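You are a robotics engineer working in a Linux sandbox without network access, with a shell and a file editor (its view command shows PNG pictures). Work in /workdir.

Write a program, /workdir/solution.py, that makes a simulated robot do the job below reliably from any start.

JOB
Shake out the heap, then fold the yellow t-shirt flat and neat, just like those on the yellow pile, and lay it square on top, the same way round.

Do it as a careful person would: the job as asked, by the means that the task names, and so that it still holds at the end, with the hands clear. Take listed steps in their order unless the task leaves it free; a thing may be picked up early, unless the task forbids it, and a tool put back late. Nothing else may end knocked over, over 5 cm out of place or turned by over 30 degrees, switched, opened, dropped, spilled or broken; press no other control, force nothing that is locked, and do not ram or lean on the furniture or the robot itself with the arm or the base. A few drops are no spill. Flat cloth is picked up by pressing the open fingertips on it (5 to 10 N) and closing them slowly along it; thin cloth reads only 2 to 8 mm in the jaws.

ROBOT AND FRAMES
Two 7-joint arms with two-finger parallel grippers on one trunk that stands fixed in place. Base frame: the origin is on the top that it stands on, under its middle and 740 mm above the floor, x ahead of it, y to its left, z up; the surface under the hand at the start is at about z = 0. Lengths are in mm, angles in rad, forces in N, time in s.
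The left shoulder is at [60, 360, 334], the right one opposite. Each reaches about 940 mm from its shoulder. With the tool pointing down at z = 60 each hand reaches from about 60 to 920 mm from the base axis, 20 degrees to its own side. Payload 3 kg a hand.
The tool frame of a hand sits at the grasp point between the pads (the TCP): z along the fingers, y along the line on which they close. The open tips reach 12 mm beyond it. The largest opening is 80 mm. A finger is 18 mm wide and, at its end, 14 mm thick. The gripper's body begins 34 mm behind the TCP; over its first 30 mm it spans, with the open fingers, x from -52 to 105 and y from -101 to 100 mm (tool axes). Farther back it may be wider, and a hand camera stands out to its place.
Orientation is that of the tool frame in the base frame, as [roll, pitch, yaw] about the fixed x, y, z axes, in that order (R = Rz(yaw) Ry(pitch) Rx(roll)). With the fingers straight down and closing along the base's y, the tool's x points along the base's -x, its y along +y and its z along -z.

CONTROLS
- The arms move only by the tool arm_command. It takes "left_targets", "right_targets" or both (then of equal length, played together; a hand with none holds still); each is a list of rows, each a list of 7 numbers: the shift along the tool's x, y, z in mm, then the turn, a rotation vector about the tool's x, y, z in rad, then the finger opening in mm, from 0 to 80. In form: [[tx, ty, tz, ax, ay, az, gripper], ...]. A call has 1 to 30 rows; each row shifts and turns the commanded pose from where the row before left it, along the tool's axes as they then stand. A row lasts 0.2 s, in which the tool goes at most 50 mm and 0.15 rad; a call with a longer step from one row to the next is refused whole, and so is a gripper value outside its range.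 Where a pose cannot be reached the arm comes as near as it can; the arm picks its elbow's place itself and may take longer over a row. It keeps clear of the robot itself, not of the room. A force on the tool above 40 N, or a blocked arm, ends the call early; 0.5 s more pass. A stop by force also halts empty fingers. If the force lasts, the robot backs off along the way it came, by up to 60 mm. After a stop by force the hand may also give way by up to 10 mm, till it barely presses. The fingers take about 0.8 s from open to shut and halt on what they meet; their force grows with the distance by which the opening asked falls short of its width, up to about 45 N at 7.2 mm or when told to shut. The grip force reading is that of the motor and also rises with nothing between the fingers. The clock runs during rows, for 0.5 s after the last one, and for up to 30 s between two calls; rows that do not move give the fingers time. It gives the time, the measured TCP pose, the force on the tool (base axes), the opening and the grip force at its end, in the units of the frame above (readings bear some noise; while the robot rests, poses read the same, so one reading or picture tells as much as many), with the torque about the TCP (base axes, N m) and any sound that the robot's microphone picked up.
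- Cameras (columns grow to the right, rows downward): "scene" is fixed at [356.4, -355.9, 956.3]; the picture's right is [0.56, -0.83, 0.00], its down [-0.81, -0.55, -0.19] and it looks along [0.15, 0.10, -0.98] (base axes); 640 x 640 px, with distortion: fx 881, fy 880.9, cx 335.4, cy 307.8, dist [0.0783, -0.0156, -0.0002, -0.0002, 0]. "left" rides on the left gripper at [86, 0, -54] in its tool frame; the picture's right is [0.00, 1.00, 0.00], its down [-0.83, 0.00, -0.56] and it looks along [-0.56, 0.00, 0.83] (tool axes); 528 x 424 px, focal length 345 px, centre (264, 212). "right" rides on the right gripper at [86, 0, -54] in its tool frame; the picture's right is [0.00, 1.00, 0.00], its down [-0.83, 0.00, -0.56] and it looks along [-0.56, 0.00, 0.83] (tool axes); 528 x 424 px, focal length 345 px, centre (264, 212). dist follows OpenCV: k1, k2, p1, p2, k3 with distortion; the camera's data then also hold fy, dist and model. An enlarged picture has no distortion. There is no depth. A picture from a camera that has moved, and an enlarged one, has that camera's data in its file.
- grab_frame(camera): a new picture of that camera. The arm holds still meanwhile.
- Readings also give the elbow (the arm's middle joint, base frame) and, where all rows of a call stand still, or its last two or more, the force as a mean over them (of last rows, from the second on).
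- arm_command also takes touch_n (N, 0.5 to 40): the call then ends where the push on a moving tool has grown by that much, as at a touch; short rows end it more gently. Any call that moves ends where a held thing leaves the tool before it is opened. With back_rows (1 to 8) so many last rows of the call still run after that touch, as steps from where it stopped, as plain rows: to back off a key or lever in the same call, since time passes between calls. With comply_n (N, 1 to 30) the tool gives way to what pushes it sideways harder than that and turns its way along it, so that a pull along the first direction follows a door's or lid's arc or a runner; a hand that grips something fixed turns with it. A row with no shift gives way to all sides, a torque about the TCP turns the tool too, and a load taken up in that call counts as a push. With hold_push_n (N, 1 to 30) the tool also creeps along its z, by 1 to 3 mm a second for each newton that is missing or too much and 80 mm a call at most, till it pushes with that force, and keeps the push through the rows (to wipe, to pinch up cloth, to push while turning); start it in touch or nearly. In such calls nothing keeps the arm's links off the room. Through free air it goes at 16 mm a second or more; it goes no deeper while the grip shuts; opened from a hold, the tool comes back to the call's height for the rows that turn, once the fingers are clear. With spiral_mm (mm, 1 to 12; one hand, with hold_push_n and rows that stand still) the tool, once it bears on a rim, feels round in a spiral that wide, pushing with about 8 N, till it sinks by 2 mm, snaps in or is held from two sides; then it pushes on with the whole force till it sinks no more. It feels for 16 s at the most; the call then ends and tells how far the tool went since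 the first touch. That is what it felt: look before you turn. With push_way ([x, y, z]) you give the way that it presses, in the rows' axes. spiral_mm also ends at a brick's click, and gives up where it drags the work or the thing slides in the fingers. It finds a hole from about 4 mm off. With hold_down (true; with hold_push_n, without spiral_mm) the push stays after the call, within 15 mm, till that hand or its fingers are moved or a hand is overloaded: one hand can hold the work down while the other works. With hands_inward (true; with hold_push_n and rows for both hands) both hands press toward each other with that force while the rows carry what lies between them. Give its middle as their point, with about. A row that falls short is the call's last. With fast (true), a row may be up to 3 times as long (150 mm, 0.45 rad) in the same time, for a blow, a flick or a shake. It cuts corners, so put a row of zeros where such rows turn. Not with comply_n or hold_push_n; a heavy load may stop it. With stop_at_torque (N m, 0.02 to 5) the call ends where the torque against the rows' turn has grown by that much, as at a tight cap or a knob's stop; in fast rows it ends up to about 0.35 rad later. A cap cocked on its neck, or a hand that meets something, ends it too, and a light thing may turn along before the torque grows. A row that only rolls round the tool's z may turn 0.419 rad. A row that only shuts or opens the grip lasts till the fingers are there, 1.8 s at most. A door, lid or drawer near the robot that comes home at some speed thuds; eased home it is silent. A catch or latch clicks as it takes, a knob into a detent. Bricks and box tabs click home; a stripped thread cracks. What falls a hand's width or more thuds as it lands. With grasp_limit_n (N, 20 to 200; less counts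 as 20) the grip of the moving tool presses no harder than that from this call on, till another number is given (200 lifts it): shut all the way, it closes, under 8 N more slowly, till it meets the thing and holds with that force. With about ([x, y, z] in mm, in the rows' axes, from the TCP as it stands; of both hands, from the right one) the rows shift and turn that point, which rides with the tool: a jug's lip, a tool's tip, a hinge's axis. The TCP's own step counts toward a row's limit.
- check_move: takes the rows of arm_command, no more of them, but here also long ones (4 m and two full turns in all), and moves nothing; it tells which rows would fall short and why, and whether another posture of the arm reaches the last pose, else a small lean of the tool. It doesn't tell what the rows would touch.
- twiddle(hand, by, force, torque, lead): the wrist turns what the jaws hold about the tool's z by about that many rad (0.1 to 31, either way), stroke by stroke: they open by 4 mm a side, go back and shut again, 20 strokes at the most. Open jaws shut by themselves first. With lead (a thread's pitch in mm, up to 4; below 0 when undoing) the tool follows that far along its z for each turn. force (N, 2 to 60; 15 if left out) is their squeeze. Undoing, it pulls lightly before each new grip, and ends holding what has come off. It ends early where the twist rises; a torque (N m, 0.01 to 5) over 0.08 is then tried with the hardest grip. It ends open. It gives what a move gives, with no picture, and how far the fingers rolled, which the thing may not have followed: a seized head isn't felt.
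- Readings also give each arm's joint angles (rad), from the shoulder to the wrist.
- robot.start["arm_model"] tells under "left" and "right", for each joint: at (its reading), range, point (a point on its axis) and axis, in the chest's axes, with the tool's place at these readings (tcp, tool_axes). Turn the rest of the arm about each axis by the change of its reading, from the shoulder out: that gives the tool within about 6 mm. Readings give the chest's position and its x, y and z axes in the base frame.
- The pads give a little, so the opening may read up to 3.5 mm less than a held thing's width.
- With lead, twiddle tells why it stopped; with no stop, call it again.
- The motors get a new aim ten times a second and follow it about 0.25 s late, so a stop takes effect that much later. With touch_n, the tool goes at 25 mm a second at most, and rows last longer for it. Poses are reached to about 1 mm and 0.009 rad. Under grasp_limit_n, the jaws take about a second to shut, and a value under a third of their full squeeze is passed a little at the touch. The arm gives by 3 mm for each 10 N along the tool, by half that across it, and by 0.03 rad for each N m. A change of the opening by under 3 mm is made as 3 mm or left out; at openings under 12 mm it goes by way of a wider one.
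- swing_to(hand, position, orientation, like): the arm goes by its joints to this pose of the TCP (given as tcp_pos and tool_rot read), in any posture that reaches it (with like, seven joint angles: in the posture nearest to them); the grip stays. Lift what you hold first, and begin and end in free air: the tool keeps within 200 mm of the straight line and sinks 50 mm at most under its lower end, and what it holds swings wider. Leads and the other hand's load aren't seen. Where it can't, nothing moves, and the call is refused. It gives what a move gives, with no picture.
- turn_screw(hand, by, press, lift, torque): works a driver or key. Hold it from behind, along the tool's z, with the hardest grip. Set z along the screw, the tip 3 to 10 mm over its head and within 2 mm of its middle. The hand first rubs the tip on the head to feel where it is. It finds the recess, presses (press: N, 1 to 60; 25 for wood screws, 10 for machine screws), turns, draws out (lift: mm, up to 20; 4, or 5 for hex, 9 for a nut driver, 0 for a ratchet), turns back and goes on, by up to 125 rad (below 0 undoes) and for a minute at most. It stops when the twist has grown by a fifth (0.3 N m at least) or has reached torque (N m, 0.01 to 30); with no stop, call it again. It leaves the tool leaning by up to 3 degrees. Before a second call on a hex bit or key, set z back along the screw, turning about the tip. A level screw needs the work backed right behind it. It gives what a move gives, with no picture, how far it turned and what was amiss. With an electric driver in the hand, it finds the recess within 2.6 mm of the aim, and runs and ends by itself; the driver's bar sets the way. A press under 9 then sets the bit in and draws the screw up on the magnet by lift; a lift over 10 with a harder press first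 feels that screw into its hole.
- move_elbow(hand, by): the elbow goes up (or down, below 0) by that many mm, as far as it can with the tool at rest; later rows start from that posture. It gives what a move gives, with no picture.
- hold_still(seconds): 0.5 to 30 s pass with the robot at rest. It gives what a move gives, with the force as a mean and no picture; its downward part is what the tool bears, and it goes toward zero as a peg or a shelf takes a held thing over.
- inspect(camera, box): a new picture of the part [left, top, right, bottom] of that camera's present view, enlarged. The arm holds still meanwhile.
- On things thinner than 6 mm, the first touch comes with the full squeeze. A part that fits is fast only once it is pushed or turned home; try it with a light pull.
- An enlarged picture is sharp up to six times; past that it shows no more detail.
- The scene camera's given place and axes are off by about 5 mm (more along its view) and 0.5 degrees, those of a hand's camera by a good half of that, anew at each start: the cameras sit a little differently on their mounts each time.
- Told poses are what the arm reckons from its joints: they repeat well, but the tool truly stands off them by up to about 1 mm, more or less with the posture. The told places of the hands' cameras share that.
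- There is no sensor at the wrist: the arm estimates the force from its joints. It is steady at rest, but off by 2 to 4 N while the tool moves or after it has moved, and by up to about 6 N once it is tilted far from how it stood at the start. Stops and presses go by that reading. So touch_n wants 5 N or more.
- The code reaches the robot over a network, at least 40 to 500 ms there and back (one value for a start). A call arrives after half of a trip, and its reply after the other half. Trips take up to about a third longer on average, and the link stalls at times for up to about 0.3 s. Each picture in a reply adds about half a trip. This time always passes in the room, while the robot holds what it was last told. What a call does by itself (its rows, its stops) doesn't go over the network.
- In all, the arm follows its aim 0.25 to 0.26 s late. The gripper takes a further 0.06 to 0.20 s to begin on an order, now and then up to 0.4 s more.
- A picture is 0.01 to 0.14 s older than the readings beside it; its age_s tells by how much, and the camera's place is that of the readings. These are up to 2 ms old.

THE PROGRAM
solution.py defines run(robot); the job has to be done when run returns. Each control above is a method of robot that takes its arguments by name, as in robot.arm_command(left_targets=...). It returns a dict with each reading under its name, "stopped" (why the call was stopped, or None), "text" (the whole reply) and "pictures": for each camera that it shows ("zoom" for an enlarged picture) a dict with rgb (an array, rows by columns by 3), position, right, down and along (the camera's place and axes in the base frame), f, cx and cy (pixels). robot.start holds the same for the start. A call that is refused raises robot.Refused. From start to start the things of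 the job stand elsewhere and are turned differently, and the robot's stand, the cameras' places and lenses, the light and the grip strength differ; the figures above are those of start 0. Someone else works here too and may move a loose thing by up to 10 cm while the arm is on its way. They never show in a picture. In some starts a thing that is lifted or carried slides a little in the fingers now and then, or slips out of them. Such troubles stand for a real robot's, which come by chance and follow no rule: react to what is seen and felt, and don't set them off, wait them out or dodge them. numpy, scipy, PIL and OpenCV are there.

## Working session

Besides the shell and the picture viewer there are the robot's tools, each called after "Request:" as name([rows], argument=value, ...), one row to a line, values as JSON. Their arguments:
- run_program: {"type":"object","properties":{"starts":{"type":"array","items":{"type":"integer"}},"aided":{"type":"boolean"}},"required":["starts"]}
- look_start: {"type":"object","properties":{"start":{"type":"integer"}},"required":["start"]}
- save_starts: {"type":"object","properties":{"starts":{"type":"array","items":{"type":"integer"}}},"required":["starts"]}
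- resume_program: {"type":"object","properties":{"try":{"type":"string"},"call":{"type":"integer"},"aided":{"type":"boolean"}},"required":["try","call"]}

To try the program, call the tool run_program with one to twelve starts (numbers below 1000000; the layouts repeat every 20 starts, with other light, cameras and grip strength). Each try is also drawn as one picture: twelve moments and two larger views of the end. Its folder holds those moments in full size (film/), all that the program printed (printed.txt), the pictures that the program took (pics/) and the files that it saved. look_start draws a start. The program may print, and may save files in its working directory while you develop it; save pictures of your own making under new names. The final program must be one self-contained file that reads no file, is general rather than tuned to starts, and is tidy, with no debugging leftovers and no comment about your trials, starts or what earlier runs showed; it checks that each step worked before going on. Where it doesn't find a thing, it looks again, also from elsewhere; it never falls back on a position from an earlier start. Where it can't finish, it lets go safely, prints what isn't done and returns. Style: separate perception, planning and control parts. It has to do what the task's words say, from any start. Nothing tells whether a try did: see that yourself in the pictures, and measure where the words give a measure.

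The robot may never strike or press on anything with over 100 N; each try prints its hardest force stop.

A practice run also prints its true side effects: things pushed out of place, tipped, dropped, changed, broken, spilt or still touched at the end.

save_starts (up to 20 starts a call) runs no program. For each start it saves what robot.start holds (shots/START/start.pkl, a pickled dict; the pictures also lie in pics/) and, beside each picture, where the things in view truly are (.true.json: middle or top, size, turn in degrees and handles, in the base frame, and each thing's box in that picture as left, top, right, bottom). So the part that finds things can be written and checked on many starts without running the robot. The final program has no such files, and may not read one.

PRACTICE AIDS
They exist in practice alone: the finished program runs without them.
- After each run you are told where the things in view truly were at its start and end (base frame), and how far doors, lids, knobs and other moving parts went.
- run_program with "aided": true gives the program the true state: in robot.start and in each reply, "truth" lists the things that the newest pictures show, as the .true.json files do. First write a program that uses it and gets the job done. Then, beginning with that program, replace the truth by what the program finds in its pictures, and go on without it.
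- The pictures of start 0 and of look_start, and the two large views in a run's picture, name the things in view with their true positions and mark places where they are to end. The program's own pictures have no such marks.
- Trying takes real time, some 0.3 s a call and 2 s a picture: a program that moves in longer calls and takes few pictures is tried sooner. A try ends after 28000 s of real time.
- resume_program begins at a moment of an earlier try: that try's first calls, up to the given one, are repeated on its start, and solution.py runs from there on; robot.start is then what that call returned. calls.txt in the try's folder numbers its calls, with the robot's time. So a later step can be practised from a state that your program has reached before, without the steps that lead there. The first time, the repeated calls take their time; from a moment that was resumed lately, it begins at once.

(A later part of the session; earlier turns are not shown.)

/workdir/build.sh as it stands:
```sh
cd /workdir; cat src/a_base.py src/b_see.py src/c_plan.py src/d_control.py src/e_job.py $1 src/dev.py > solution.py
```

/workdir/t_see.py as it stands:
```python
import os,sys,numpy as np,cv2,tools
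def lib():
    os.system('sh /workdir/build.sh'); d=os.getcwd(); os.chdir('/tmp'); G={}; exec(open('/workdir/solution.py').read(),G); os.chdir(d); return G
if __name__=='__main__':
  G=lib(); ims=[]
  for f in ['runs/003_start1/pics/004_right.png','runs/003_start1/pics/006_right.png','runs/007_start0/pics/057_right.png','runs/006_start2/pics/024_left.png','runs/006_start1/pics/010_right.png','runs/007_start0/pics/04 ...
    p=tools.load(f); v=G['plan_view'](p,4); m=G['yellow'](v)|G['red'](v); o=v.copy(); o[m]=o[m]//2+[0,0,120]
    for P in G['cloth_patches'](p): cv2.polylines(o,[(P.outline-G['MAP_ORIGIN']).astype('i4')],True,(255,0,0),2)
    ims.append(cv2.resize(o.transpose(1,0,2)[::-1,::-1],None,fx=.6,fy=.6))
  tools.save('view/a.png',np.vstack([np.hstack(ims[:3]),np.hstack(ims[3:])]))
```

```bash
cd /workdir && cat src/d_control.py; cat src/dev.py
```

```text
# ---------------------------------------------------------------- control

class Arms:
    """Moves the hands through poses and keeps their last readings."""

    def __init__(self, robot):
        self.robot = robot
        self.readings = robot.start
        self.opening = {h: 80.0 if self.width(h) > 20 else 0.0 for h in HANDS}
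        self.angles = {h: np.zeros(3) for h in HANDS}
        self._read_angles()

    def _read_angles(self):
        for hand in HANDS:
            axes = Rotation.from_euler("xyz", self.readings[hand + "_tool_rot"]).as_matrix()
            angles = Rotation.from_matrix(axes @ FINGERS_DOWN).as_euler("ZYX", degrees=True)
            angles[0] = self.angles[hand][0] + wrap(angles[0] - self.angles[hand][0])
            self.angles[hand] = angles

    def width(self, hand):
        return self.readings[hand + "_gripper_width"]

    def pose(self, hand):
        return np.array([*self.readings[hand + "_tcp_pos"], *self.angles[hand]])

    def poses(self, hands=HANDS):
        return {h: self.pose(h) for h in hands}

    def _send(self, rows, **options):
        self.readings = self.robot.arm_command(**{h + "_targets": r for h, r in rows.items()}, **options)
        for hand in rows:
            self.opening[hand] = rows[hand][-1][6]
        if self.readings["stopped"]:
            self._read_angles()
            raise Setback(self.readings["stopped"])

    def play(self, tracks, openings):
        """Runs the hands along tracks, which hold one pose for each row."""
        for first in range(0, len(next(iter(tracks.values()))), 30):
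            rows, goals = {}, {}
            for h, track in tracks.items():
                poses = np.vstack([self.pose(h), track[first:first + 30]])
                back = tool_axes(poses[:-1]).transpose(0, 2, 1)
                shifts = (back @ np.diff(poses[:, :3], axis=0)[:, :, None])[:, :, 0]
                turns = Rotation.from_matrix(back @ tool_axes(poses[1:])).as_rotvec()
                rows[h] = np.column_stack([shifts, turns, openings[h][first:first + 30]])
                goals[h], self.angles[h] = poses[-1], poses[-1, 3:]
            fast = any(norm(r[:, :3]).max() > 49.9 or norm(r[:, 3:6]).max() > 0.149 for r in rows.values())
            self._send({h: r.tolist() for h, r in rows.items()}, **({"fast": True} if fast else {}))
            for h, goal in goals.items():
                off = Rotation.from_euler("xyz", self.readings[h + "_tool_rot"]).inv() * Rotation.from_matrix(tool_axes(goal))
                if norm(self.pose(h)[:3] - goal[:3]) > 15 or off.magnitude() > 0.06:
                    self._read_angles()
                    raise Setback("the %s hand fell short" % h)

    def restore_posture(self, hand, goal, joints):
        """Brings an arm whose elbow has drifted back to these joint angles."""
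        if np.abs(np.subtract(self.readings[hand + "_joint angles"], joints)).max() > 0.35:
            try:
                self.readings = self.robot.swing_to(hand=hand, position=goal[:3].tolist(), like=joints,
                                                    orientation=Rotation.from_matrix(tool_axes(goal)).as_euler("xyz").tolist())
            except self.robot.Refused:
                return
            self.angles[hand] = goal[3:]
            self._read_angles()

    def pinch(self, grips, push):
        """Presses the open fingertips, which stand just over these poses, on the cloth and closes them along it.
        Fingers that meet the bare table on both sides of a narrow tip close just above it."""
        def still(opening, lift=0):
            return [0, 0, -lift, 0, 0, 0, opening]

        opening = self.opening[next(iter(grips))]
        with suppress(Setback):
            self._send({h: [still(opening)] * 5 for h in grips}, hold_push_n=push)
        bare = [h for h in grips if self.pose(h)[2] < table_height(grips[h]) + 1.2]
        pressed = [h for h in grips if h not in bare]
        if bare:
            self._send({h: [still(opening, 3), still(0)] for h in bare})
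        if pressed:
            try:
                self._send({h: [still(opening / 2), still(0)] for h in pressed}, hold_push_n=push)
            except Setback:
                self._send({h: [still(0, 1), still(0)] for h in pressed})
        for hand in grips:
            if self.width(hand) < 1.0:
                raise Miss("the %s hand caught no cloth" % hand)

    def tauten(self, longest):
        """Draws the hands apart until the cloth between them pulls, and tells how far apart they then are."""
        def line():
            return (self.pose("left") - self.pose("right"))[:3]

        count = int(np.clip((longest - norm(line())) / 5, 1, 30))
        with suppress(Setback):
            self._send({h: [[*(step * unit(line()) @ tool_axes(self.pose(h))), 0, 0, 0, 0]] * count
                        for h, step in zip(HANDS, (2.5, -2.5))}, touch_n=6.0)
        note('taut', norm(line()))
        if min(self.width(h) for h in HANDS) < 1.0:
            raise Setback("the shirt has slipped out")
        return norm(line())

    def picture(self, camera):
        return self.robot.grab_frame(camera=camera)["pictures"][camera]


class Handling:
    """Planned moves of the hands: to look, to take hold and to let go."""

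    def __init__(self, arms, planner):
        self.arms, self.planner = arms, planner

    def move(self, *legs):
        self.arms.play(*self.planner.tracks(self.arms.poses(), self.arms.opening, legs))

    def _rising(self):
        low = {h: pose(p, TRAVEL_HEIGHT, p[3]) for h, p in self.arms.poses().items() if p[2] < TRAVEL_HEIGHT - 20}
        return ([dict(low, speed=550)] if low else []), dict(self.arms.poses(), **low)

    def view_from(self, place):
        legs, now = self._rising()
        for hand, goal in (("left", PARK), ("right", place)):
            if norm(now[hand] - goal) > 8:
                legs += route(hand, now[hand], goal, open=80)
        self.move(*legs, dict(right=place, exact=True))
        self.arms.restore_posture("left", PARK, POSTURES["left"])
        if place is SURVEY:
            self.arms.restore_posture("right", SURVEY, POSTURES["right"])
        return self.arms.picture("right")

    def take(self, grips, opening, push=6.0):
        note('grips', grips)
        legs, now = self._rising()
        for hand in reversed([h for h in HANDS if h in grips]):
            legs += route(hand, now[hand], moved(grips[hand], z=TRAVEL_HEIGHT), open=opening)
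        legs.append(raised(grips, 90, speed=550))
        self.move(*legs, *(dict({h: backed(p, gap) for h, p in grips.items()}, exact=True) for gap in (32, 6)))
        self.arms.pinch(grips, push)

    def let_go(self, hands, opening, way=None):
        """Opens the fingers and lifts them away; given a way, they brush the gathered cloth down toward it first."""
        here = self.arms.poses(hands)
        off = here if way is None else {h: moved(p, 24 * way, 14) for h, p in here.items()}
        self.move(dict(here, open=opening, exact=True), dict(off, speed=120, exact=True), raised(off, 80, speed=200))

    def clear(self):
        """Lets go of whatever is held, low over the table, and raises the hands."""
        high = {h: pose(p, 120, p[3]) for h, p in self.arms.poses().items() if p[2] > 120 and 1 < self.arms.width(h) < 15}
        with suppress(Setback):
            if high:
                self.move(high)
        with suppress(Setback):
            self.arms.play({h: np.array([p] * 2) for h, p in self.arms.poses().items()}, {h: [40.0] * 2 for h in HANDS})
        for lift in (60, 370):
            with suppress(Setback):
                self.move(dict({h: moved(p, z=np.clip(370 - p[2], 0, lift)) for h, p in self.arms.poses().items()}, speed=400))


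import time as _t, json as _j, traceback as _tb
_log=open('log.txt','w')
def _f(x):
    if isinstance(x,dict): return '{'+' '.join(f'{k}:{_f(v)}' for k,v in x.items())+'}'
    if isinstance(x,(list,tuple,np.ndarray)): return '['+' '.join(_f(v) for v in x)+']'
    if isinstance(x,(float,np.floating)): return '%.0f'%x if abs(x)>=20 else '%.2f'%x
    return str(x)
def note(*a):
    _log.write(' '.join(_f(x) for x in a)+'\n'); _log.flush()
class _Spy:
    def __init__(s,r): s._r=r; s.start=r.start; s.Refused=r.Refused; s.n=0; s.t0=_t.time()
    def __getattr__(s,name):
        def call(**kw):
            r=getattr(s._r,name)(**kw); s.n+=1
            if 'left_tcp_pos' in r:
                hs=[h for h in HANDS if h+'_targets' in kw] or HANDS
                note(' #%d t=%.1f/%d'%(s.n,r['t'],_t.time()-s.t0),'PUSH' if 'hold_push_n' in kw else '' if name=='arm_command' else name,*[f"{h[0]}{_f(r[h+'_tcp_pos'])} w{r[h+'_gripper_width']} F{np.round(r[h+'_ft_force']).astype(int).tolist()} q3={r[h+'_joint angles'][2]:.1f} e{_f(r[h+'_elbow'])}" for h in hs],(r['stopped'] or '')[:110],*[l[:200] for l in r['text'].split('\n') if 'out of reach' in l or 'sound' in l or 'heard' in l])
            elif 'truth' in r:
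                T=r['truth']; T=T['things'] if isinstance(T,dict) else T
                for t in T:
                    if t['name']=='yellow t-shirt': note(' #%d TRUE'%s.n,kw.get('camera'),t.get('own_corners'),t.get('neck'),t.get('lies_open'),t.get('top_z'),'box',t.get('corners'))
            elif name=='grab_frame': note(' #%d PIC'%s.n,kw['camera'])
            return r
        return call
_run=run
def run(robot):
    try: _run(_Spy(robot))
    except Exception as e:
        note('EXC',_tb.format_exc()[-600:]); print('EXC',repr(e)[:150])
TIME_LIMIT = 520.0
```

```bash
cd /workdir && cat src/e_job.py
```

```text
# ---------------------------------------------------------------- the job

TIME_LIMIT = 2400.0


class Job:
    """Each step looks at the shirt, does one thing to it and names the step that comes next."""

    def __init__(self, robot):
        self.arms, self.planner = Arms(robot), Planner()
        self.hands = Handling(self.arms, self.planner)
        self.misses = self.stackings = 0
        self.lays, self.was_face_down, self.on_print = [], False, None

    def run(self):
        step = self.begin
        for _ in range(200):
            if step is None or self.arms.readings["t"] > TIME_LIMIT:
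                break
            try:
                note('STEP', step.__name__)
                step, self.misses = step(), 0
            except Setback as setback:
                note('SETBACK', str(setback)[:150])
                self.misses += 1
                self.hands.clear()
                if not isinstance(setback, Miss) or self.misses > 4:
                    step, self.misses = self.begin, 0
        if step is not None:
            self.hands.clear()
            print("Not done: the shirt does not lie folded and square on the pile.")

    def deeper(self):
        """How much farther in from the cloth's edge to pinch, after pinches that caught nothing."""
        return 5.0 * self.misses

    def look_at_pile(self):
        for place in PILE_VIEWS:
            pile = find_pile(self.hands.view_from(place))
            if pile:
                self.planner.pile = pile
                return
        if not self.planner.pile:
            raise Setback("the pile is not in view")

    def loose_cloth(self, places):
        """The largest piece of yellow cloth beside the pile, from the first of these places that shows one."""
        for place in places:
            picture = self.hands.view_from(place)
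            for patch in cloth_patches(picture, 4.0, self.planner.pile.hides(picture, 4.0)):
                return patch
        return None

    def survey(self, name):
        cloth = self.loose_cloth([SURVEY])
        if not cloth:
            raise Setback("the shirt is not in view")
        note('look', name, cloth.area)
        return cloth

    def take(self, wishes, opening, level=2.0, scoop=0.0):
        grips, _ = self.planner.pinches(wishes, level, scoop)
        self.hands.take(grips, opening)
        return grips

    def hang(self, grips):
        self.hands.move(*trailing_path(grips))
        self.hands.let_go(["right"], 40)
        return self.stretch_out

    def hang_by(self, cloth, tips):
        """Hangs the cloth up by the one of these tips that is the most pointed and the easiest to reach."""
        def effort(tip):
            try:
                return len(cloth.near(tip)) / 25 + self.planner.pinches({"right": tip_wish(cloth, tip, 25)})[1] / 2
            except Setback:
                return np.inf

        return self.hang(self.take({"right": tip_wish(cloth, min(tips, key=effort), 25 + self.deeper())}, 40))

    def turn_by(self, shirt, hem, hem_across):
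        """Takes the shirt by this point of its hem and by the shoulder above, pulls it taut and turns it over."""
        across = np.clip(collar_tip(shirt)[1], -58, -48) + 53 - SHOULDER_HOLD
        shoulder = shirt.place(outermost(shirt, shirt.patch, (1, 0), across - 3, across + 3) - (18 + self.deeper(), 0))
        axis = line_heading(dict(left=shoulder, right=hem))
        grips = self.take(dict(left=(shoulder, axis + 90, axis - 180), right=(hem, axis + 90, axis - 180 * (axis > 100))), 40)
        self.hands.move(*hoisting(grips, turning_path(grips, hem_across, min(norm(shoulder - hem) - 5, 355))[0]))
        self.hands.move(*turning_path(grips, hem_across, self.arms.tauten(410) - 4))
        self.hands.let_go(HANDS, 30)
        return self.fold_sides

    def carry(self, source, levels, target, length):
        grips, legs = self.planner.carry(source, levels, target, length, 18 + self.deeper())
        self.hands.take(grips, 60, 8.0)
        self.hands.move(*legs)
        self.hands.let_go(["right"], 26, target.way((-1, 0)))

    def begin(self):
        self.hands.clear()
        self.look_at_pile()
        self.stackings = 0
        return self.shake_out

    def shake_out(self):
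        cloth = self.loose_cloth([SURVEY, *PILE_VIEWS])
        if not cloth:
            return self.lift_off_pile
        note('look heap', cloth.area)
        return self.hang_by(cloth, cloth.corners())

    def lift_off_pile(self):
        """Feels for the shirt on the pile, spot by spot."""
        pile = self.planner.pile
        spot = pile.place([(20, 0), (-55, -45), (70, 45), (70, -45), (-55, 45)][self.misses])
        return self.hang(self.take({"right": (spot, pile.angle, pile.angle - 90)}, 50, Pile.TOP + 10))

    def stretch_out(self):
        """What hung lowest is a corner of the shirt. Once both ends of the trail are corners, it is spread between them."""
        cloth = self.survey('cone')
        held = cloth.extreme(direction(-55))
        lowest = cloth.farthest_from(held)
        note('length', norm(lowest - held))
        if norm(lowest - held) < 455:
            return self.hang_by(cloth, [lowest])
        grips = self.take({"left": tip_wish(cloth, lowest, 24 + self.deeper()), "right": tip_wish(cloth, held, 20 + self.deeper())}, 40)
        self.hands.move(*spreading_path(grips))
        self.hands.let_go(HANDS, 40)
        return self.open_out

    def open_out(self):
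        """With a hem corner at the right end, the shirt can be taken by that and the shoulder above it."""
        cloth = self.survey('diag')
        left, right = cloth.extreme(direction(115)), cloth.extreme(direction(-65))
        shirt = diagonal_shirt(cloth, right, left, -1)
        if shirt:
            self.lays, self.was_face_down = [], False
            return self.turn_by(shirt, right + (22 + self.deeper()) * cloth.inward(right), 125)
        if diagonal_shirt(cloth, left, right, 1):
            return self.hang_by(cloth, [left])
        return self.hang_by(cloth, [cloth.extreme(direction(degrees)) for degrees in (10, 40)])

    def fold_sides(self):
        """Turns the shirt over until it lies smooth and face down with its near side folded; then folds the far side."""
        cloth = self.survey('line')
        lay = Lay(cloth, LAY)
        shirt, patience = lay.shirt, 1 + 0.12 * len(self.lays)
        face_down = not shows_front(shirt) and not self.was_face_down
        flaws = ((1 - lay.flatness) / 0.17, norm(lay.sleeve_off) / 36, norm(lay.hem_off) / 14, lay.crooked / 6,
                 abs(lay.fold(0) - SIDE_FOLD(0)) / 14, abs(lay.fold(400) - SIDE_FOLD(400)) / 13)
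        note('flaws', face_down, flaws, max(flaws) / patience)
        if not face_down or max(flaws) > patience:
            if len(self.lays) > 6 or max(self.lays[-2:] + [lay.flatness]) < 0.55 and len(self.lays) > 1:
                return self.hang_by(cloth, [shirt.place(collar_tip(shirt))])
            hem = outermost(shirt, cloth, (-1, 0), -HEM_HOLD - 3, -HEM_HOLD + 3) + (22 + self.deeper(), 0)
            step = self.turn_by(shirt, shirt.place(hem), HEM_HOLD)
            self.lays.append(lay.flatness)
            self.was_face_down = face_down
            return step
        opening, inset = 28.0, 8 + self.deeper()
        points = dict(left=lay.sleeve + shirt.way((-13, 9 + inset)), right=lay.hem + shirt.way((16, inset)))
        pulls = dict(left=lay.sleeve_off, right=np.zeros(2))
        ends = {h: shirt.local(p + pulls[h]) for h, p in points.items()}
        travels = {h: 2 * (lay.fold(along) - 2 * SIDE_FOLD(along) - across) - opening - 6 for h, (along, across) in ends.items()}
        note('far fold', ends, travels)
        grips = self.take({h: (p, shirt.angle + 90, shirt.angle - 180) for h, p in points.items()}, opening)
        self.hands.move(*folding_path(grips, shirt.way((0, 1)), pulls, travels, 12, 18, 0.9))
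        self.hands.let_go(HANDS, 24, shirt.way((0, 1)))
        return self.fold_in_half

    def fold_in_half(self):
        cloth = self.survey('strip')
        strip = Packet(cloth, LAY.angle)
        if abs(strip.width - WIDTH) > 22 or strip.length < 405 or strip.sticks_out > 25:
            raise Setback("the sides are not folded straight")
        opening, inset = 48.0, 13 + self.deeper()
        acrosses = {h: side * (outermost(strip, cloth, (0, side), 150, 175)[1] * side - 15) for h, side in zip(HANDS, (-1, 1))}
        points = {h: outermost(strip, cloth, (1, 0), across - 3, across + 3) - (inset, 0) for h, across in acrosses.items()}
        travels = {h: 2 * (p[0] - strip.length / 2 + LENGTH) - opening + 8 for h, p in points.items()}
        note('half fold', points, travels)
        grips = self.take({h: (strip.place(points[h]), strip.angle + 180, strip.angle - turn) for h, turn in zip(HANDS, (270, 90))}, opening, 4, 6)
        self.hands.move(*folding_path(grips, strip.way((-1, 0)), {}, travels, 20, 15, 0.65))
        self.hands.let_go(HANDS, 26, strip.way((-1, 0)))
        return self.turn_face_up

    def turn_face_up(self):
        cloth = self.survey('packet')
        packet = Packet(cloth, LAY.angle - 180)
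        if abs(packet.length - LENGTH) > 30 or abs(packet.width - WIDTH) > 28:
            raise Setback("the shirt is not folded in half")
        points = {h: cloth.extreme(packet.way((-1, side))) + packet.way((13 + self.deeper(), -14 * side)) for h, side in zip(HANDS, (1, -1))}
        grips = self.take({h: (points[h], packet.angle, packet.angle + turn) for h, turn in zip(HANDS, (-90, 90))}, 50, 6, 7)
        self.hands.move(*flipping_path(grips, packet.length))
        self.hands.let_go(HANDS, 26, TURNED.way((-1, 0)))
        return self.stack

    def stack(self):
        self.look_at_pile()
        cloth = self.survey('turned')
        packet, flowers = Packet(cloth, TURNED.angle), cloth.prints()
        if not flowers or abs(packet.length - 230) > 35 or abs(packet.width - WIDTH) > 30:
            raise Setback("the packet is not neat")
        self.on_print = Frame(flowers[0].local(packet.origin), packet.angle - flowers[0].angle), packet.length
        note('flower', packet.local(flowers[0].origin), flowers[0].angle - packet.angle)
        self.carry(packet, (0, Pile.TOP), self.aim(), packet.length)
        self.stackings += 1
        return self.inspect

    def aim(self):
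        return Frame(self.planner.pile.place((7, 0)), self.planner.pile.angle)

    def inspect(self):
        if self.loose_cloth([SURVEY]):
            raise Setback("the packet is not on the pile")
        picture = self.hands.view_from(PILE_VIEWS[0])
        note('look stacked')
        flowers = [flower for patch in cloth_patches(picture, Pile.TOP + 18) for flower in patch.prints()]
        if not flowers:
            raise Setback("the packet's front does not show")
        flower, (relative, length) = min(flowers, key=lambda f: norm(f.origin - self.aim().origin)), self.on_print
        packet = Frame(flower.place(relative.origin), flower.angle + relative.angle)
        offset, twist = self.aim().local(packet.origin), wrap(packet.angle - self.aim().angle)
        note('stacked', offset, twist)
        if np.abs(offset).max() + 1.5 * abs(twist) < 22:
            return None
        if self.stackings > 2 or norm(offset) > 60 or abs(twist) > 35:
            raise Setback("the packet does not lie square")
        self.carry(packet, (Pile.TOP, 0), ASIDE, length)
        return self.stack


def run(robot):
    Job(robot).run()
```

```bash
cd /workdir && diff src_v6/e_job.py src/e_job.py; diff src_v6/c_plan.py src/c_plan.py; cat x/back.py; cat x/kin1.py; cat t_back.py; cat ed.py; cat mock.py
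```

```text
63,64c63,64
<     def take(self, wishes, opening, level=2.0):
<         grips, _ = self.planner.pinches(wishes, level)
---
>     def take(self, wishes, opening, level=2.0, scoop=0.0):
>         grips, _ = self.planner.pinches(wishes, level, scoop)
95c95
<         grips, legs = self.planner.carry(source, levels, target, length - 2 * self.deeper())
---
>         grips, legs = self.planner.carry(source, levels, target, length, 18 + self.deeper())
168c168
<         self.hands.move(*folding_path(grips, shirt.way((0, 1)), pulls, travels, 12, 18))
---
>         self.hands.move(*folding_path(grips, shirt.way((0, 1)), pulls, travels, 12, 18, 0.9))
177,183c177,184
<         opening, inset = 34.0, 11 + self.deeper()
<         points = {h: cloth.extreme(strip.way((-1, side))) + strip.way((inset, -10 * side)) for h, side in zip(HANDS, (-1, 1))}
<         travels = {h: 2 * (strip.length / 2 - LENGTH - strip.local(p)[0]) - opening - 12 for h, p in points.items()}
<         note('half fold', travels)
<         grips = self.take({h: (points[h], strip.angle, strip.angle - turn) for h, turn in zip(HANDS, (270, 90))}, opening)
<         self.hands.move(*folding_path(grips, strip.way((1, 0)), {}, travels, 18, 0))
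<         self.hands.let_go(HANDS, 22, strip.way((1, 0)))
---
>         opening, inset = 48.0, 13 + self.deeper()
>         acrosses = {h: side * (outermost(strip, cloth, (0, side), 150, 175)[1] * side - 15) for h, side in zip(HANDS, (-1, 1))}
>         points = {h: outermost(strip, cloth, (1, 0), across - 3, across + 3) - (inset, 0) for h, across in acrosses.items()}
>         travels = {h: 2 * (p[0] - strip.length / 2 + LENGTH) - opening + 8 for h, p in points.items()}
>         note('half fold', points, travels)
>         grips = self.take({h: (strip.place(points[h]), strip.angle + 180, strip.angle - turn) for h, turn in zip(HANDS, (270, 90))}, opening, 4, 6)
>         self.hands.move(*folding_path(grips, strip.way((-1, 0)), {}, travels, 20, 15, 0.65))
>         self.hands.let_go(HANDS, 26, strip.way((-1, 0)))
187c188,189
<         packet = Packet(self.survey('packet'), LAY.angle)
---
>         cloth = self.survey('packet')
>         packet = Packet(cloth, LAY.angle - 180)
190,191c192,193
<         points = {h: packet.place((12 + self.deeper() - packet.length / 2, side * (packet.width / 2 - 16))) for h, side in zip(HANDS, (-1, 1))}
<         grips = self.take({h: (points[h], packet.angle, packet.angle - turn) for h, turn in zip(HANDS, (270, 90))}, 46)
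---
>         points = {h: cloth.extreme(packet.way((-1, side))) + packet.way((13 + self.deeper(), -14 * side)) for h, side in zip(HANDS, (1, -1))}
>         grips = self.take({h: (points[h], packet.angle, packet.angle + turn) for h, turn in zip(HANDS, (-90, 90))}, 50, 6, 7)
22a23
> ELBOW_OUT = {"left": 0.3, "right": 0.0}
26c27
< TURNED = Frame((305, -300), 35)  # where the packet is laid face up, from the middle of its cross fold
---
> TURNED = Frame((330, -305), 30)  # where the packet is laid face up, from the middle of its cross fold
45,50c46,57
<     out = unit(radial - (radial * fingers).sum(1)[:, None] * fingers)
<     wrist = flange - 88 * out
<     span, way = norm(wrist - shoulder)[:, None], unit(wrist - shoulder)
<     part = np.clip((UPPER_ARM ** 2 - FOREARM ** 2 + span ** 2) / (2 * span), -UPPER_ARM, UPPER_ARM)
<     elbow = shoulder + part * way + np.sqrt(UPPER_ARM ** 2 - part ** 2) * unit([0, 0, 1] - way[:, 2:] * way)
<     side = 70 * np.cross([0, 0, 1], radial)
---
>     toward = straight = square_to(fingers, radial)
>     side = np.cross([0, 0, 1], radial)
>     aloft = [0, 0, 1] + ELBOW_OUT[hand] * side
>     for _ in range(3):
>         out = square_to(fingers, toward)
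>         wrist = flange - 88 * out
>         span, way = norm(wrist - shoulder)[:, None], unit(wrist - shoulder)
>         part = np.clip((UPPER_ARM ** 2 - FOREARM ** 2 + span ** 2) / (2 * span), -UPPER_ARM, UPPER_ARM)
>         height, up = np.sqrt(UPPER_ARM ** 2 - part ** 2), square_to(way, aloft)
>         elbow = shoulder + part * way + height * up
>         toward = flange - elbow - 82 * unit(height * way + (span - part) * up)
>         toward += straight * np.maximum(0, 50 - (toward * straight).sum(1))[:, None]
52c59
<     links = np.concatenate([np.linspace(shoulder - side, shoulder + side, 3, axis=1), np.linspace(shoulder, elbow, 4, axis=1)[:, 1:],
---
>     links = np.concatenate([np.linspace(shoulder - 70 * side, shoulder + 70 * side, 3, axis=1), np.linspace(shoulder, elbow, 4, axis=1)[:, 1:],
85,86c92,94
<     def pinches(self, wishes, level=2.0):
<         """Grips for wishes (point, heading to close along, liked yaw or None) by hand; and their cost."""
---
>     def pinches(self, wishes, level=2.0, scoop=0.0):
>         """Grips for wishes (point, heading to close along, liked yaw or None) by hand; and their cost.
>         At a thick edge the heading points into the cloth, and the scoop angle sets the outer finger down on the table."""
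94c102
<                     poses.append(touching(point, level, yaw, pitch))
---
>                     poses.append(touching(point, level, yaw, pitch, scoop * direction(closing) @ direction(yaw + 90)))
161c169
<     def carry(self, source, levels, target, length):
---
>     def carry(self, source, levels, target, length, inset):
166c174
<             grip = touching(source.place((14 - length / 2, 0)), levels[0] + 8, source.angle - 90, pitch)
---
>             grip = touching(source.place((inset - length / 2, 0)), levels[0] + 8, source.angle - 90, pitch, 9.0)
274c282
< def folding_path(grips, way, pulls, travels, rise, tip):
---
> def folding_path(grips, way, pulls, travels, rise, tip, arch):
281,282c289,290
<             p = moved(grip, pulls.get(hand, 0) + way * radius * (1 - np.cos(angle)), 0.9 * (radius + 8) * np.sin(angle) + rise * share)
<             p[4] *= max(0, 1 - 2 * share)
---
>             p = moved(grip, pulls.get(hand, 0) + way * radius * (1 - np.cos(angle)), arch * (radius + 8) * np.sin(angle) + rise * share)
>             p[4:] *= max(0, 1 - 2 * share)

def run(robot):
    job = Job(robot)
    job.look_at_pile()
    move = job.hands.move
    def split(*legs):
        k = [i for i, l in enumerate(legs) if l.get('rows', 0) >= 3]
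        if not k: return move(*legs)
        move(*legs[:k[0] + 1])
        for c in ('left', 'right'): job.arms.picture(c)
        move(*legs[k[0] + 1:])
    job.hands.move = split
    job.fold_in_half()
    job.turn_face_up()
    job.stack()
    job.stackings = 5
    job.inspect()

def run(robot):
    job = Job(robot); A=job.arms; job.planner.pile=Pile((247,-580),7)
    raw=robot._r
    def q(): return ' '.join(h[0]+str(np.round(A.readings[h+'_joint angles'],1).tolist()) for h in HANDS)
    def go(pairs, step=45):
        tr={h:[A.pose(h)] for h in HANDS}
        for P in pairs:
            ch={h:P[h]-tr[h][-1] if h in P else np.zeros(6) for h in HANDS}
            n=int(np.ceil(max(1,*(max(norm(c[:3])/step,norm(c[3:])/(step/6)) for c in ch.values()))))
            for h in HANDS: tr[h]+=[tr[h][-1]+ch[h]*k/n for k in range(1,n+1)]
        A.play({h:np.array(t[1:]) for h,t in tr.items()},{h:[0.]*(len(tr[h])-1) for h in HANDS})
    S=Frame((315,-197),127)
    def pair(along,z,d,a,b,ra,rb):
        return dict(left=tipped(pose(S.place((along,-d/2)),z,S.angle-270,-a),-S.way((1,0)),ra),right=tipped(pose(S.place((along,d/2)),z,S.angle-90,b),-S.way((1,0)),rb))
    for d,a,b,r0,r1 in [(135,20,15,18,-10),(120,20,15,18,-10),(120,30,25,18,-10),(120,30,25,18,10),(120,40,25,18,-20),(120,20,35,18,-20),(105,35,35,18,-15),(120,10,30,18,-15)]:
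        note('=====',d,a,b,r0,r1)
        try:
            job.hands.view_from(SURVEY) if 0 else None
            first=pair(-205,55,d,a,b,r0,0)
            go([{h:pose(p,330,p[3]) for h,p in A.poses().items()}],100)
            go([dict(left=PARK,right=pose((430,-420),300,35))],100)
            A.restore_posture('left',PARK,POSTURES['left']); A.restore_posture('right',pose((430,-420),300,35),[-0.15,-0.3,0,2.5,0,0.95,-0.75])
            go([dict(left=pose((560,-100),330,-100)),dict(left=moved(first['left'],(20,20),150)),dict(left=first['left'])],100)
            go([dict(right=moved(first['right'],(-20,-20),60)),first],60)
            note('   start',q())
            path=[pair(-205+175*(1-np.cos(t)),55+140*np.sin(t),d,a,b,r0+(r1-r0)*t/np.pi,0) for t in np.radians([15,30,45,60,75,90,105,120,135,150,165,180])]
            go(path,50)
            note('   end',q())
        except Setback as e:
            note('   FAIL',str(e)[:80],q()); note(A.readings['text'][:0])
            with suppress(Setback): go([dict(left=moved(A.pose('left'),(40,30),30),right=moved(A.pose('right'),(0,0),30))])
        with suppress(Setback): go([dict(left=moved(A.pose('left'),(50,40),100),right=moved(A.pose('right'),(0,0),100))])
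        with suppress(Setback): go([dict(left=PARK)],100)
        with suppress(Setback): go([dict(right=pose((400,-250),300,35))],100)
import numpy as np,cv2,mock,os,sys,time
os.system('sh build.sh'); os.chdir('/tmp')
G={}; exec(open('/workdir/solution.py').read(),G)
def patch(poly,fl=None):
    m=np.zeros((980,880),'u1'); cv2.fillPoly(m,[(np.array(poly)-G['MAP_ORIGIN']).astype('i4')],1)
    c=cv2.findContours(m,cv2.RETR_EXTERNAL,cv2.CHAIN_APPROX_NONE)[0][0]; P=G['Patch'](c,np.zeros((980,880,3),'u1')); P.prints=lambda least=0:[fl] if fl else []; return P
F=G['Frame']; T=G['TURNED']; R=np.array([(-1,-1),(1,-1),(1,1),(-1,1)])/2
for (pc,hd),(o,a,sz) in list(zip((((250,-575),7),((102,-553),11),((103,-566),-4),((190,-576),-10)),(((375,-275),-53,(228,175)),((380,-290),-49,(217,170)),((385,-270),-58,(220,185)),((365,-280),-50,(235,180)))))[:int(sys.argv[1])]:
  P=G['Pile'](pc,hd); P.hides=lambda *a:None; G['find_pile']=lambda p:P
  it=iter([patch(F(o,a).place(R*sz)),patch(T.place(R*sz+[113,0]),T)]); G['cloth_patches']=lambda *a,**k:[next(it)]
  G['note']=lambda *a:print(' '.join(G['_f'](x) for x in a)) if len(sys.argv)>2 or a[0] in('SETBACK','carry plan','grips') or (a[0]=='  plan' and max(a[3])>0.7) else None
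  M=mock.Mock(verbose=len(sys.argv)>2); J=G['Job'](M); J.planner.pile=P; J.hands.clear(); J.turn_face_up(); J.stack()
def edit(p,*pairs):
    s=open(p).read()
    for a,b in pairs:
        assert s.count(a)==1,(p,a,s.count(a))
        s=s.replace(a,b)
    open(p,'w').write(s)
def between(p,a,b,new):
    s=open(p).read(); i=s.index(a); j=s.index(b,i); open(p,'w').write(s[:i]+new+s[j:])
"""Kinematics-only stand-in for the robot, to check paths offline."""
import numpy as np,kin,copy
from scipy.spatial.transform import Rotation as Rot
def segd(a,b,c,d):
    s=np.linspace(0,1,9)[:,None]; P=a+(b-a)*s; Q=c+(d-c)*s
    return np.linalg.norm(P[:,None]-Q[None],axis=2).min()
class Mock:
    class Refused(Exception): pass
    def __init__(s,pics=None,verbose=True):
        s.A={'left':kin.L,'right':kin.Rr}; s.q={h:a.q0.copy() for h,a in s.A.items()}; s.w={h:80. for h in s.A}; s.t=0
        s.cmd={h:s.A[h].fk(s.q[h])[:2] for h in s.A}; s.start=s.read(); s.pics=pics; s.verbose=verbose; s.bad=0
    def read(s):
        r={'t':s.t,'stopped':None,'text':''}
        for h in s.A:
            p,R,_,_=s.A[h].fk(s.q[h]); r[h+'_tcp_pos']=p.tolist(); r[h+'_tool_rot']=Rot.from_matrix(R).as_euler('xyz').tolist()
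            r[h+'_gripper_width']=max(s.w[h],3.); r[h+'_ft_force']=[0,0,0]; r[h+'_joint angles']=s.q[h].tolist(); r[h+'_elbow']=s.A[h].fk(s.q[h])[2][3].tolist()
        return r
    def caps(s,h):
        p,R,P,_=s.A[h].fk(s.q[h]); z=R[:,2]
        return [(P[0]*[1,1,0],P[0],80),(P[0],P[3],75),(P[3],P[4],55),(P[4],p-207*z,48),(p-230*z,p-100*z,45),(p-66*z-70*R[:,1],p-66*z+70*R[:,1],34),(p-60*z,p-60*z+85*R[:,0],25)]
    def arm_command(s,left_targets=None,right_targets=None,fast=False,**kw):
        T={h:t for h,t in(('left',left_targets),('right',right_targets)) if t}; n=len(next(iter(T.values()))); assert n<=30
        err={h:0 for h in T}; mar={h:(9,0) for h in T}; gap=(1e9,); own={h:1e9 for h in T}; jump=0
        for i in range(n):
            for h in T:
                r=T[h][i]; k=3 if fast else 1
                assert np.linalg.norm(r[:3])<=50*k and np.linalg.norm(r[3:6])<=.15*k and 0<=r[6]<=80,r
                p,R=s.cmd[h]; p=p+R@r[:3]; R=R@Rot.from_rotvec(r[3:6]).as_matrix(); s.cmd[h]=(p,R); s.w[h]=r[6]
                q0=s.q[h]; s.q[h],ep,er=s.A[h].ik(p,R,s.q[h],25); err[h]=max(err[h],ep,er*200); jump=max(jump,np.abs(s.q[h]-q0).max())
                m=np.minimum(s.q[h]-s.A[h].lim[:,0],s.A[h].lim[:,1]-s.q[h]); mar[h]=min(mar[h],(round(m.min(),2),int(m.argmin())+1))
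                C=s.caps(h); own[h]=min(own[h],min(segd(a[0],a[1],b[0],b[1])-a[2]-b[2] for a in C[:2] for b in C[4:]))
            Cl,Cr=s.caps('left'),s.caps('right')
            gap=min(gap,min((round(segd(a[0],a[1],b[0],b[1])-a[2]-b[2]),i,ia,ib) for ia,a in enumerate(Cl) for ib,b in enumerate(Cr)))
        s.t+=n*.2+.5
        flag=max(err.values())>3 or min(m[0] for m in mar.values())<0.05 or gap[0]<12 or min(own.values())<20
        s.bad+=flag
        if s.verbose or flag: print('BAD ' if flag else '    ','t=%.1f'%s.t,n,{h[0]:(s.cmd[h][0].round().astype(int).tolist(),'err %.0f'%err[h],'mar %.2f j%d'%mar[h],'own %.0f'%own[h],'q3 %.1f'%s.q[h][2]) for h in T},'gap',gap,'jump %.2f'%jump)
        return s.read()
    def grab_frame(s,camera): return {'pictures':{camera:None}}
    def swing_to(s,hand,position,orientation,like):
        R=Rot.from_euler('xyz',orientation).as_matrix(); q,ep,er=s.A[hand].ik(np.array(position),R,like,60)
        print('   SWING',hand,s.q[hand].round(2),'->',q.round(2)); s.q[hand]=q; s.cmd[hand]=(np.array(position),R); s.t+=2
        return s.read()
```

```bash
cd /workdir && cat ov.py; cat summ.py; cat t_mock.py; ls runs runs/020* | head -80; nproc; free -g
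```

```text
"""ov.py cols scale run:start:name[:index] ...: surveys drawn in the LAY frame"""
import sys,numpy as np,cv2,tools,seq
from t_see import lib
G=lib(); G['note']=lambda *a:None; L=G['LAY']; P=G['FLAT']
def cloth(p): return [q for q in G['cloth_patches'](p,4) if q.inside.mean(0)[1]>-480][0]
def draw(f,s,name,z=4):
    F,A,C={'turned':(G['TURNED'],(-50,270),(-140,140)),'packet':(L,(170,490),(-140,140)),'strip':(L,(-50,480),(-140,150)),'diag':(L,(-110,520),(-290,190)),'cone':(L,(-130,520),(-230,190))}.get(name,(L,(-60,480),(-290,170)))
    p=tools.load(f); a,c=np.meshgrid(np.arange(A[1],A[0],-s),np.arange(C[0],C[1],s)); xy=F.place(np.dstack([a,c]))
    u,v,_=tools.project(p,np.dstack([xy,np.full(a.shape,z)])); im=cv2.remap(p['rgb'],u.astype('f4'),v.astype('f4'),cv2.INTER_CUBIC)
    im=np.clip(im*(220./np.percentile(im[...,0],97)),0,255).astype('u1')
    px=lambda q:np.column_stack([(A[1]-q[:,0])/s,(q[:,1]-C[0])/s]).round().astype('i4')
    if name=='line':
        sh=G['best_fit'](cloth(p),P,G['FAR_PART'],L,70)
        cv2.polylines(im,[px(L.local(sh.place(P.corners)))],True,(255,0,0),1)
    q=f.split('/'); cv2.putText(im,q[1].split('start')[-1]+':'+q[-1][:3],(3,im.shape[0]-6),0,0.5,(255,0,255),2)
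    return im
def sheet(ims,cols):
    h,w=max(i.shape[0] for i in ims),max(i.shape[1] for i in ims); ims=[np.pad(i,((0,h-i.shape[0]),(0,w-i.shape[1]),(0,0))) for i in ims]
    while len(ims)%cols: ims.append(ims[0]*0)
    tools.save('view/a.png',np.vstack([np.hstack(ims[i:i+cols]) for i in range(0,len(ims),cols)]))
if __name__=='__main__':
    cols,s=int(sys.argv[1]),float(sys.argv[2]); ims=[]
    for a in sys.argv[3:]:
        run,ks,names,*i=a.split(':')
        for k in ks.split(','):
            fs=[(n,f) for n,f in seq.looks(f'runs/{run}_start{k}') if n in names.split(',')]
            ims+=[draw(f,s,n) for n,f in (fs if not i else fs[int(i[0]):int(i[1]) if len(i)>1 and i[1] else None] if len(i)>1 else [fs[int(i[0])]])]
    sheet(ims,cols)
import sys,re,glob
run=sys.argv[1]; ks=sys.argv[2:] or sorted((d.split('start')[-1] for d in glob.glob(f'runs/{run}_start*')),key=int)
for k in ks:
    out=[]
    for l in open(f'runs/{run}_start{k}/log.txt'):
        w=l.split()
        if l.startswith('look'): out.append({'heap':'H','cone':'c','diag':'d','line':'L','strip':'S','packet':'P','turned':'T','stacked':'X'}.get(w[1],w[1]))
        elif l.startswith('fit'): out[-1]+=w[-1][2:]
        elif l.startswith('flaws'): out[-1]+='/%.1f'%float(w[-1])
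        elif l.startswith('neckline'): out[-1]+='u' if int(w[1])>57 or int(w[3])>100 else ''
        elif l.startswith('packet'): out[-1]+='(%s x %s o%s f%s)'%(w[5],w[6],w[8],w[10])
        elif l.startswith('stacked'): out[-1]+=''.join(x+' ' for x in w[1:])
        elif l.startswith('SETBACK'): out.append('!<'+' '.join(w[1:])[:52]+'>')
        elif l.startswith('EXC'): out.append('EXC')
    print(k+':',' '.join(out))
import numpy as np,cv2,mock,os,sys,time
os.system('sh build.sh'); os.chdir('/tmp')
G={}; exec(open('/workdir/solution.py').read(),G)
def patch(poly,fl=None):
    m=np.zeros((980,880),'u1'); cv2.fillPoly(m,[(np.array(poly)-G['MAP_ORIGIN']).astype('i4')],1)
    c=cv2.findContours(m,cv2.RETR_EXTERNAL,cv2.CHAIN_APPROX_NONE)[0][0]; P=G['Patch'](c,np.zeros((980,880,3),'u1')); P.prints=lambda least=0:[fl] if fl else []; return P
F=G['Frame']; L=G['LAY']; C=np.array([(0,-150),(255,-152),(242,-192),(331,-247),(406,-93),(427,-50),(414,0),(427,50),(406,93),(0,93)]); T=G['TURNED']
C[-1]=(0,85); side=L.place(np.minimum(C,[999,95])); strip=L.place([(0,-85),(406,-96),(427,-50),(414,0),(427,50),(406,96),(0,85)]); pack=L.place(np.clip(C,[205,-93],[999,93]))
D=F((0,0),66); D.origin=np.array([367,-448])-D.place((0,-150))
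diag=D.place([(0,-150),(255,-152),(242,-192),(331,-247),(427,-50),(414,0),(427,50),(331,247)])
R=np.array([(-113,-93),(113,-93),(113,93),(-113,93)])
for pc,hd in (((250,-575),7),((102,-553),11),((103,-566),-4),((190,-576),-10))[:int(sys.argv[1])]:
  P=G['Pile'](pc,hd); P.hides=lambda *a:None; G['find_pile']=lambda p:P; off=F(P.place((25,10)),hd+3)
  seq=[patch(x) for x in ([(214,-361),(305,-461),(426,-356),(342,-251)],[(572,-446),(380,-100),(270,-20),(200,-100)],diag,side)]+[patch(side,T)]*0+[patch(strip),patch(pack),patch(T.place(R+[113,0]),F(T.place((113,0)),T.angle)),None,patch(off.place(R),off),patch(T.place(R+[113,0]),F(T.place((113,0)),T.angle)),None,patch(P.place(R),P)]
  seq.insert(3,patch(side,T))
  it=iter(seq); G['cloth_patches']=lambda *a,**k:[x for x in [next(it)] if x]
  G['note']=lambda *a:print(' '.join(G['_f'](x) for x in a)) if len(sys.argv)>2 or a[0] in('SETBACK','carry plan','far fold','half fold','grips') or (a[0]=='  plan' and max(a[3])>0.85) else None
  t=time.time(); M=mock.Mock(verbose=len(sys.argv)>2); G['_run'](M); print('time',M.t,time.time()-t)
runs:
002_start1
003_start1
004_start1
005_start1
005_start2
006_start0
006_start1
006_start2
006_start3
007_start0
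008_start0
008_start1
008_start10
008_start11
008_start2
008_start3
008_start4
008_start5
008_start6
008_start7
008_start8
008_start9
009_start1
009_start10
009_start12
009_start13
009_start14
009_start15
009_start16
009_start17
009_start18
009_start19
009_start5
009_start7
010_start13
011_start13
012_start13
013_start0
014_start0
014_start1
014_start2
014_start3
015_start0
015_start1
015_start10
015_start11
015_start2
015_start3
015_start4
015_start5
015_start6
015_start7
015_start8
015_start9
016_start1
017_start12
017_start13
017_start14
017_start15
017_start16
017_start17
017_start18
017_start19
017_start20
017_start21
017_start22
017_start24
018_start21
019_start21
020_start40
020_start41
020_start42
020_start43
020_start44
020_start45
020_start46
020_start47
020_start48
020_start49
2
               total        used        free      shared  buff/cache   available
Mem:               3           0           3           0           0           3
Swap:              0           0           0
```

```bash
cd /workdir && python3 summ.py 020; python3 ov.py 5 1.6 020:40,41,42,43,44,45,46,48,50:strip:-1; cp view/a.png view/strips.png; python3 ov.py 5 1.2 020:40,41,42,45,48:packet,turned; cp view/a.png view/packets.png
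```

```text
40: H c c c c d c d L89u/4.1 L78/1.1 L80u/0.7 L82/0.8 S(423 x 164 o15.74 f1.01) P(217 x 182 o10.28 f0.94) T(231 x 216 o29 f0.96) !<the packet is not neat> H c d
41: H c c d c d c d L45u/6.0 L81/0.9 S(426 x 190 o7.73 f0.97) P(212 x 199 o4.08 f0.94) T(229 x 234 o17.67 f0.91) !<the packet is not neat> H c d L91/3.2 L90u/1.0
42: H c d c d L69u/2.2 L84/0.7 S(429 x 174 o7.46 f0.98) P(223 x 179 o5.61 f0.96) T(233 x 212 o15.22 f0.92) X !<the packet's front does not show> c c c d c d L31 !<the shirt does not lie flat>
43: H c c c d c d L55u/7.7 L85/2.5 L93u/1.0 L91/0.7 S(430 x 173 o16.45 f1.00) !<no room for the arms> H c d c d L46 !<the shirt's edge is not where it should be> H
44: H c c d c c d L75u/2.1 L73/0.9 S(425 x 178 o8.90 f0.99) !<the left hand fell short> H c d L85u/1.7 L63/4.2 L69/5.6 L51/9.5
45: H c d c d L73u/4.1 L82/0.6 S(433 x 180 o8.45 f0.97) P(224 x 197 o3.17 f0.92) T(240 x 223 o10.23 f0.91) !<the packet is not neat> H c c c d c d L72/2.7
46: H c d c d c d L82/4.2 L80u/0.7 L81/0.9 S(430 x 189 o6.41 f0.96) !<stopped in row 16 (left hand): the arm was blocked (> H c d c d c c c c
47: H c c d L86/4.7 L76u/1.0 L73/1.2 L70u/1.1 L65/1.4 L67/1.3 L60/1.4 L59/1.1 c d c c d
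48: H c d c c d c d L87u/3.9 L77/0.9 S(431 x 158 o9.58 f1.00) !<the sides are not folded straight> H c c c c c c d
49: H c d c d L90/4.5 L88u/0.9 L79/1.0 S(433 x 160 o15.01 f1.01) !<the sides are not folded straight> H c d c c d c d
50: H c d c d c d c d c d c d L79u/3.6 L72/0.9 S(435 x 186 o10.55 f0.97) !<stopped in row 14 (left hand): the arm was blocked (> H c c
51: H c d c d L73u/3.0 L58/1.9 L67/1.7 L56/4.5 L32 !<the shirt does not lie flat> H c d c d c d c d
```

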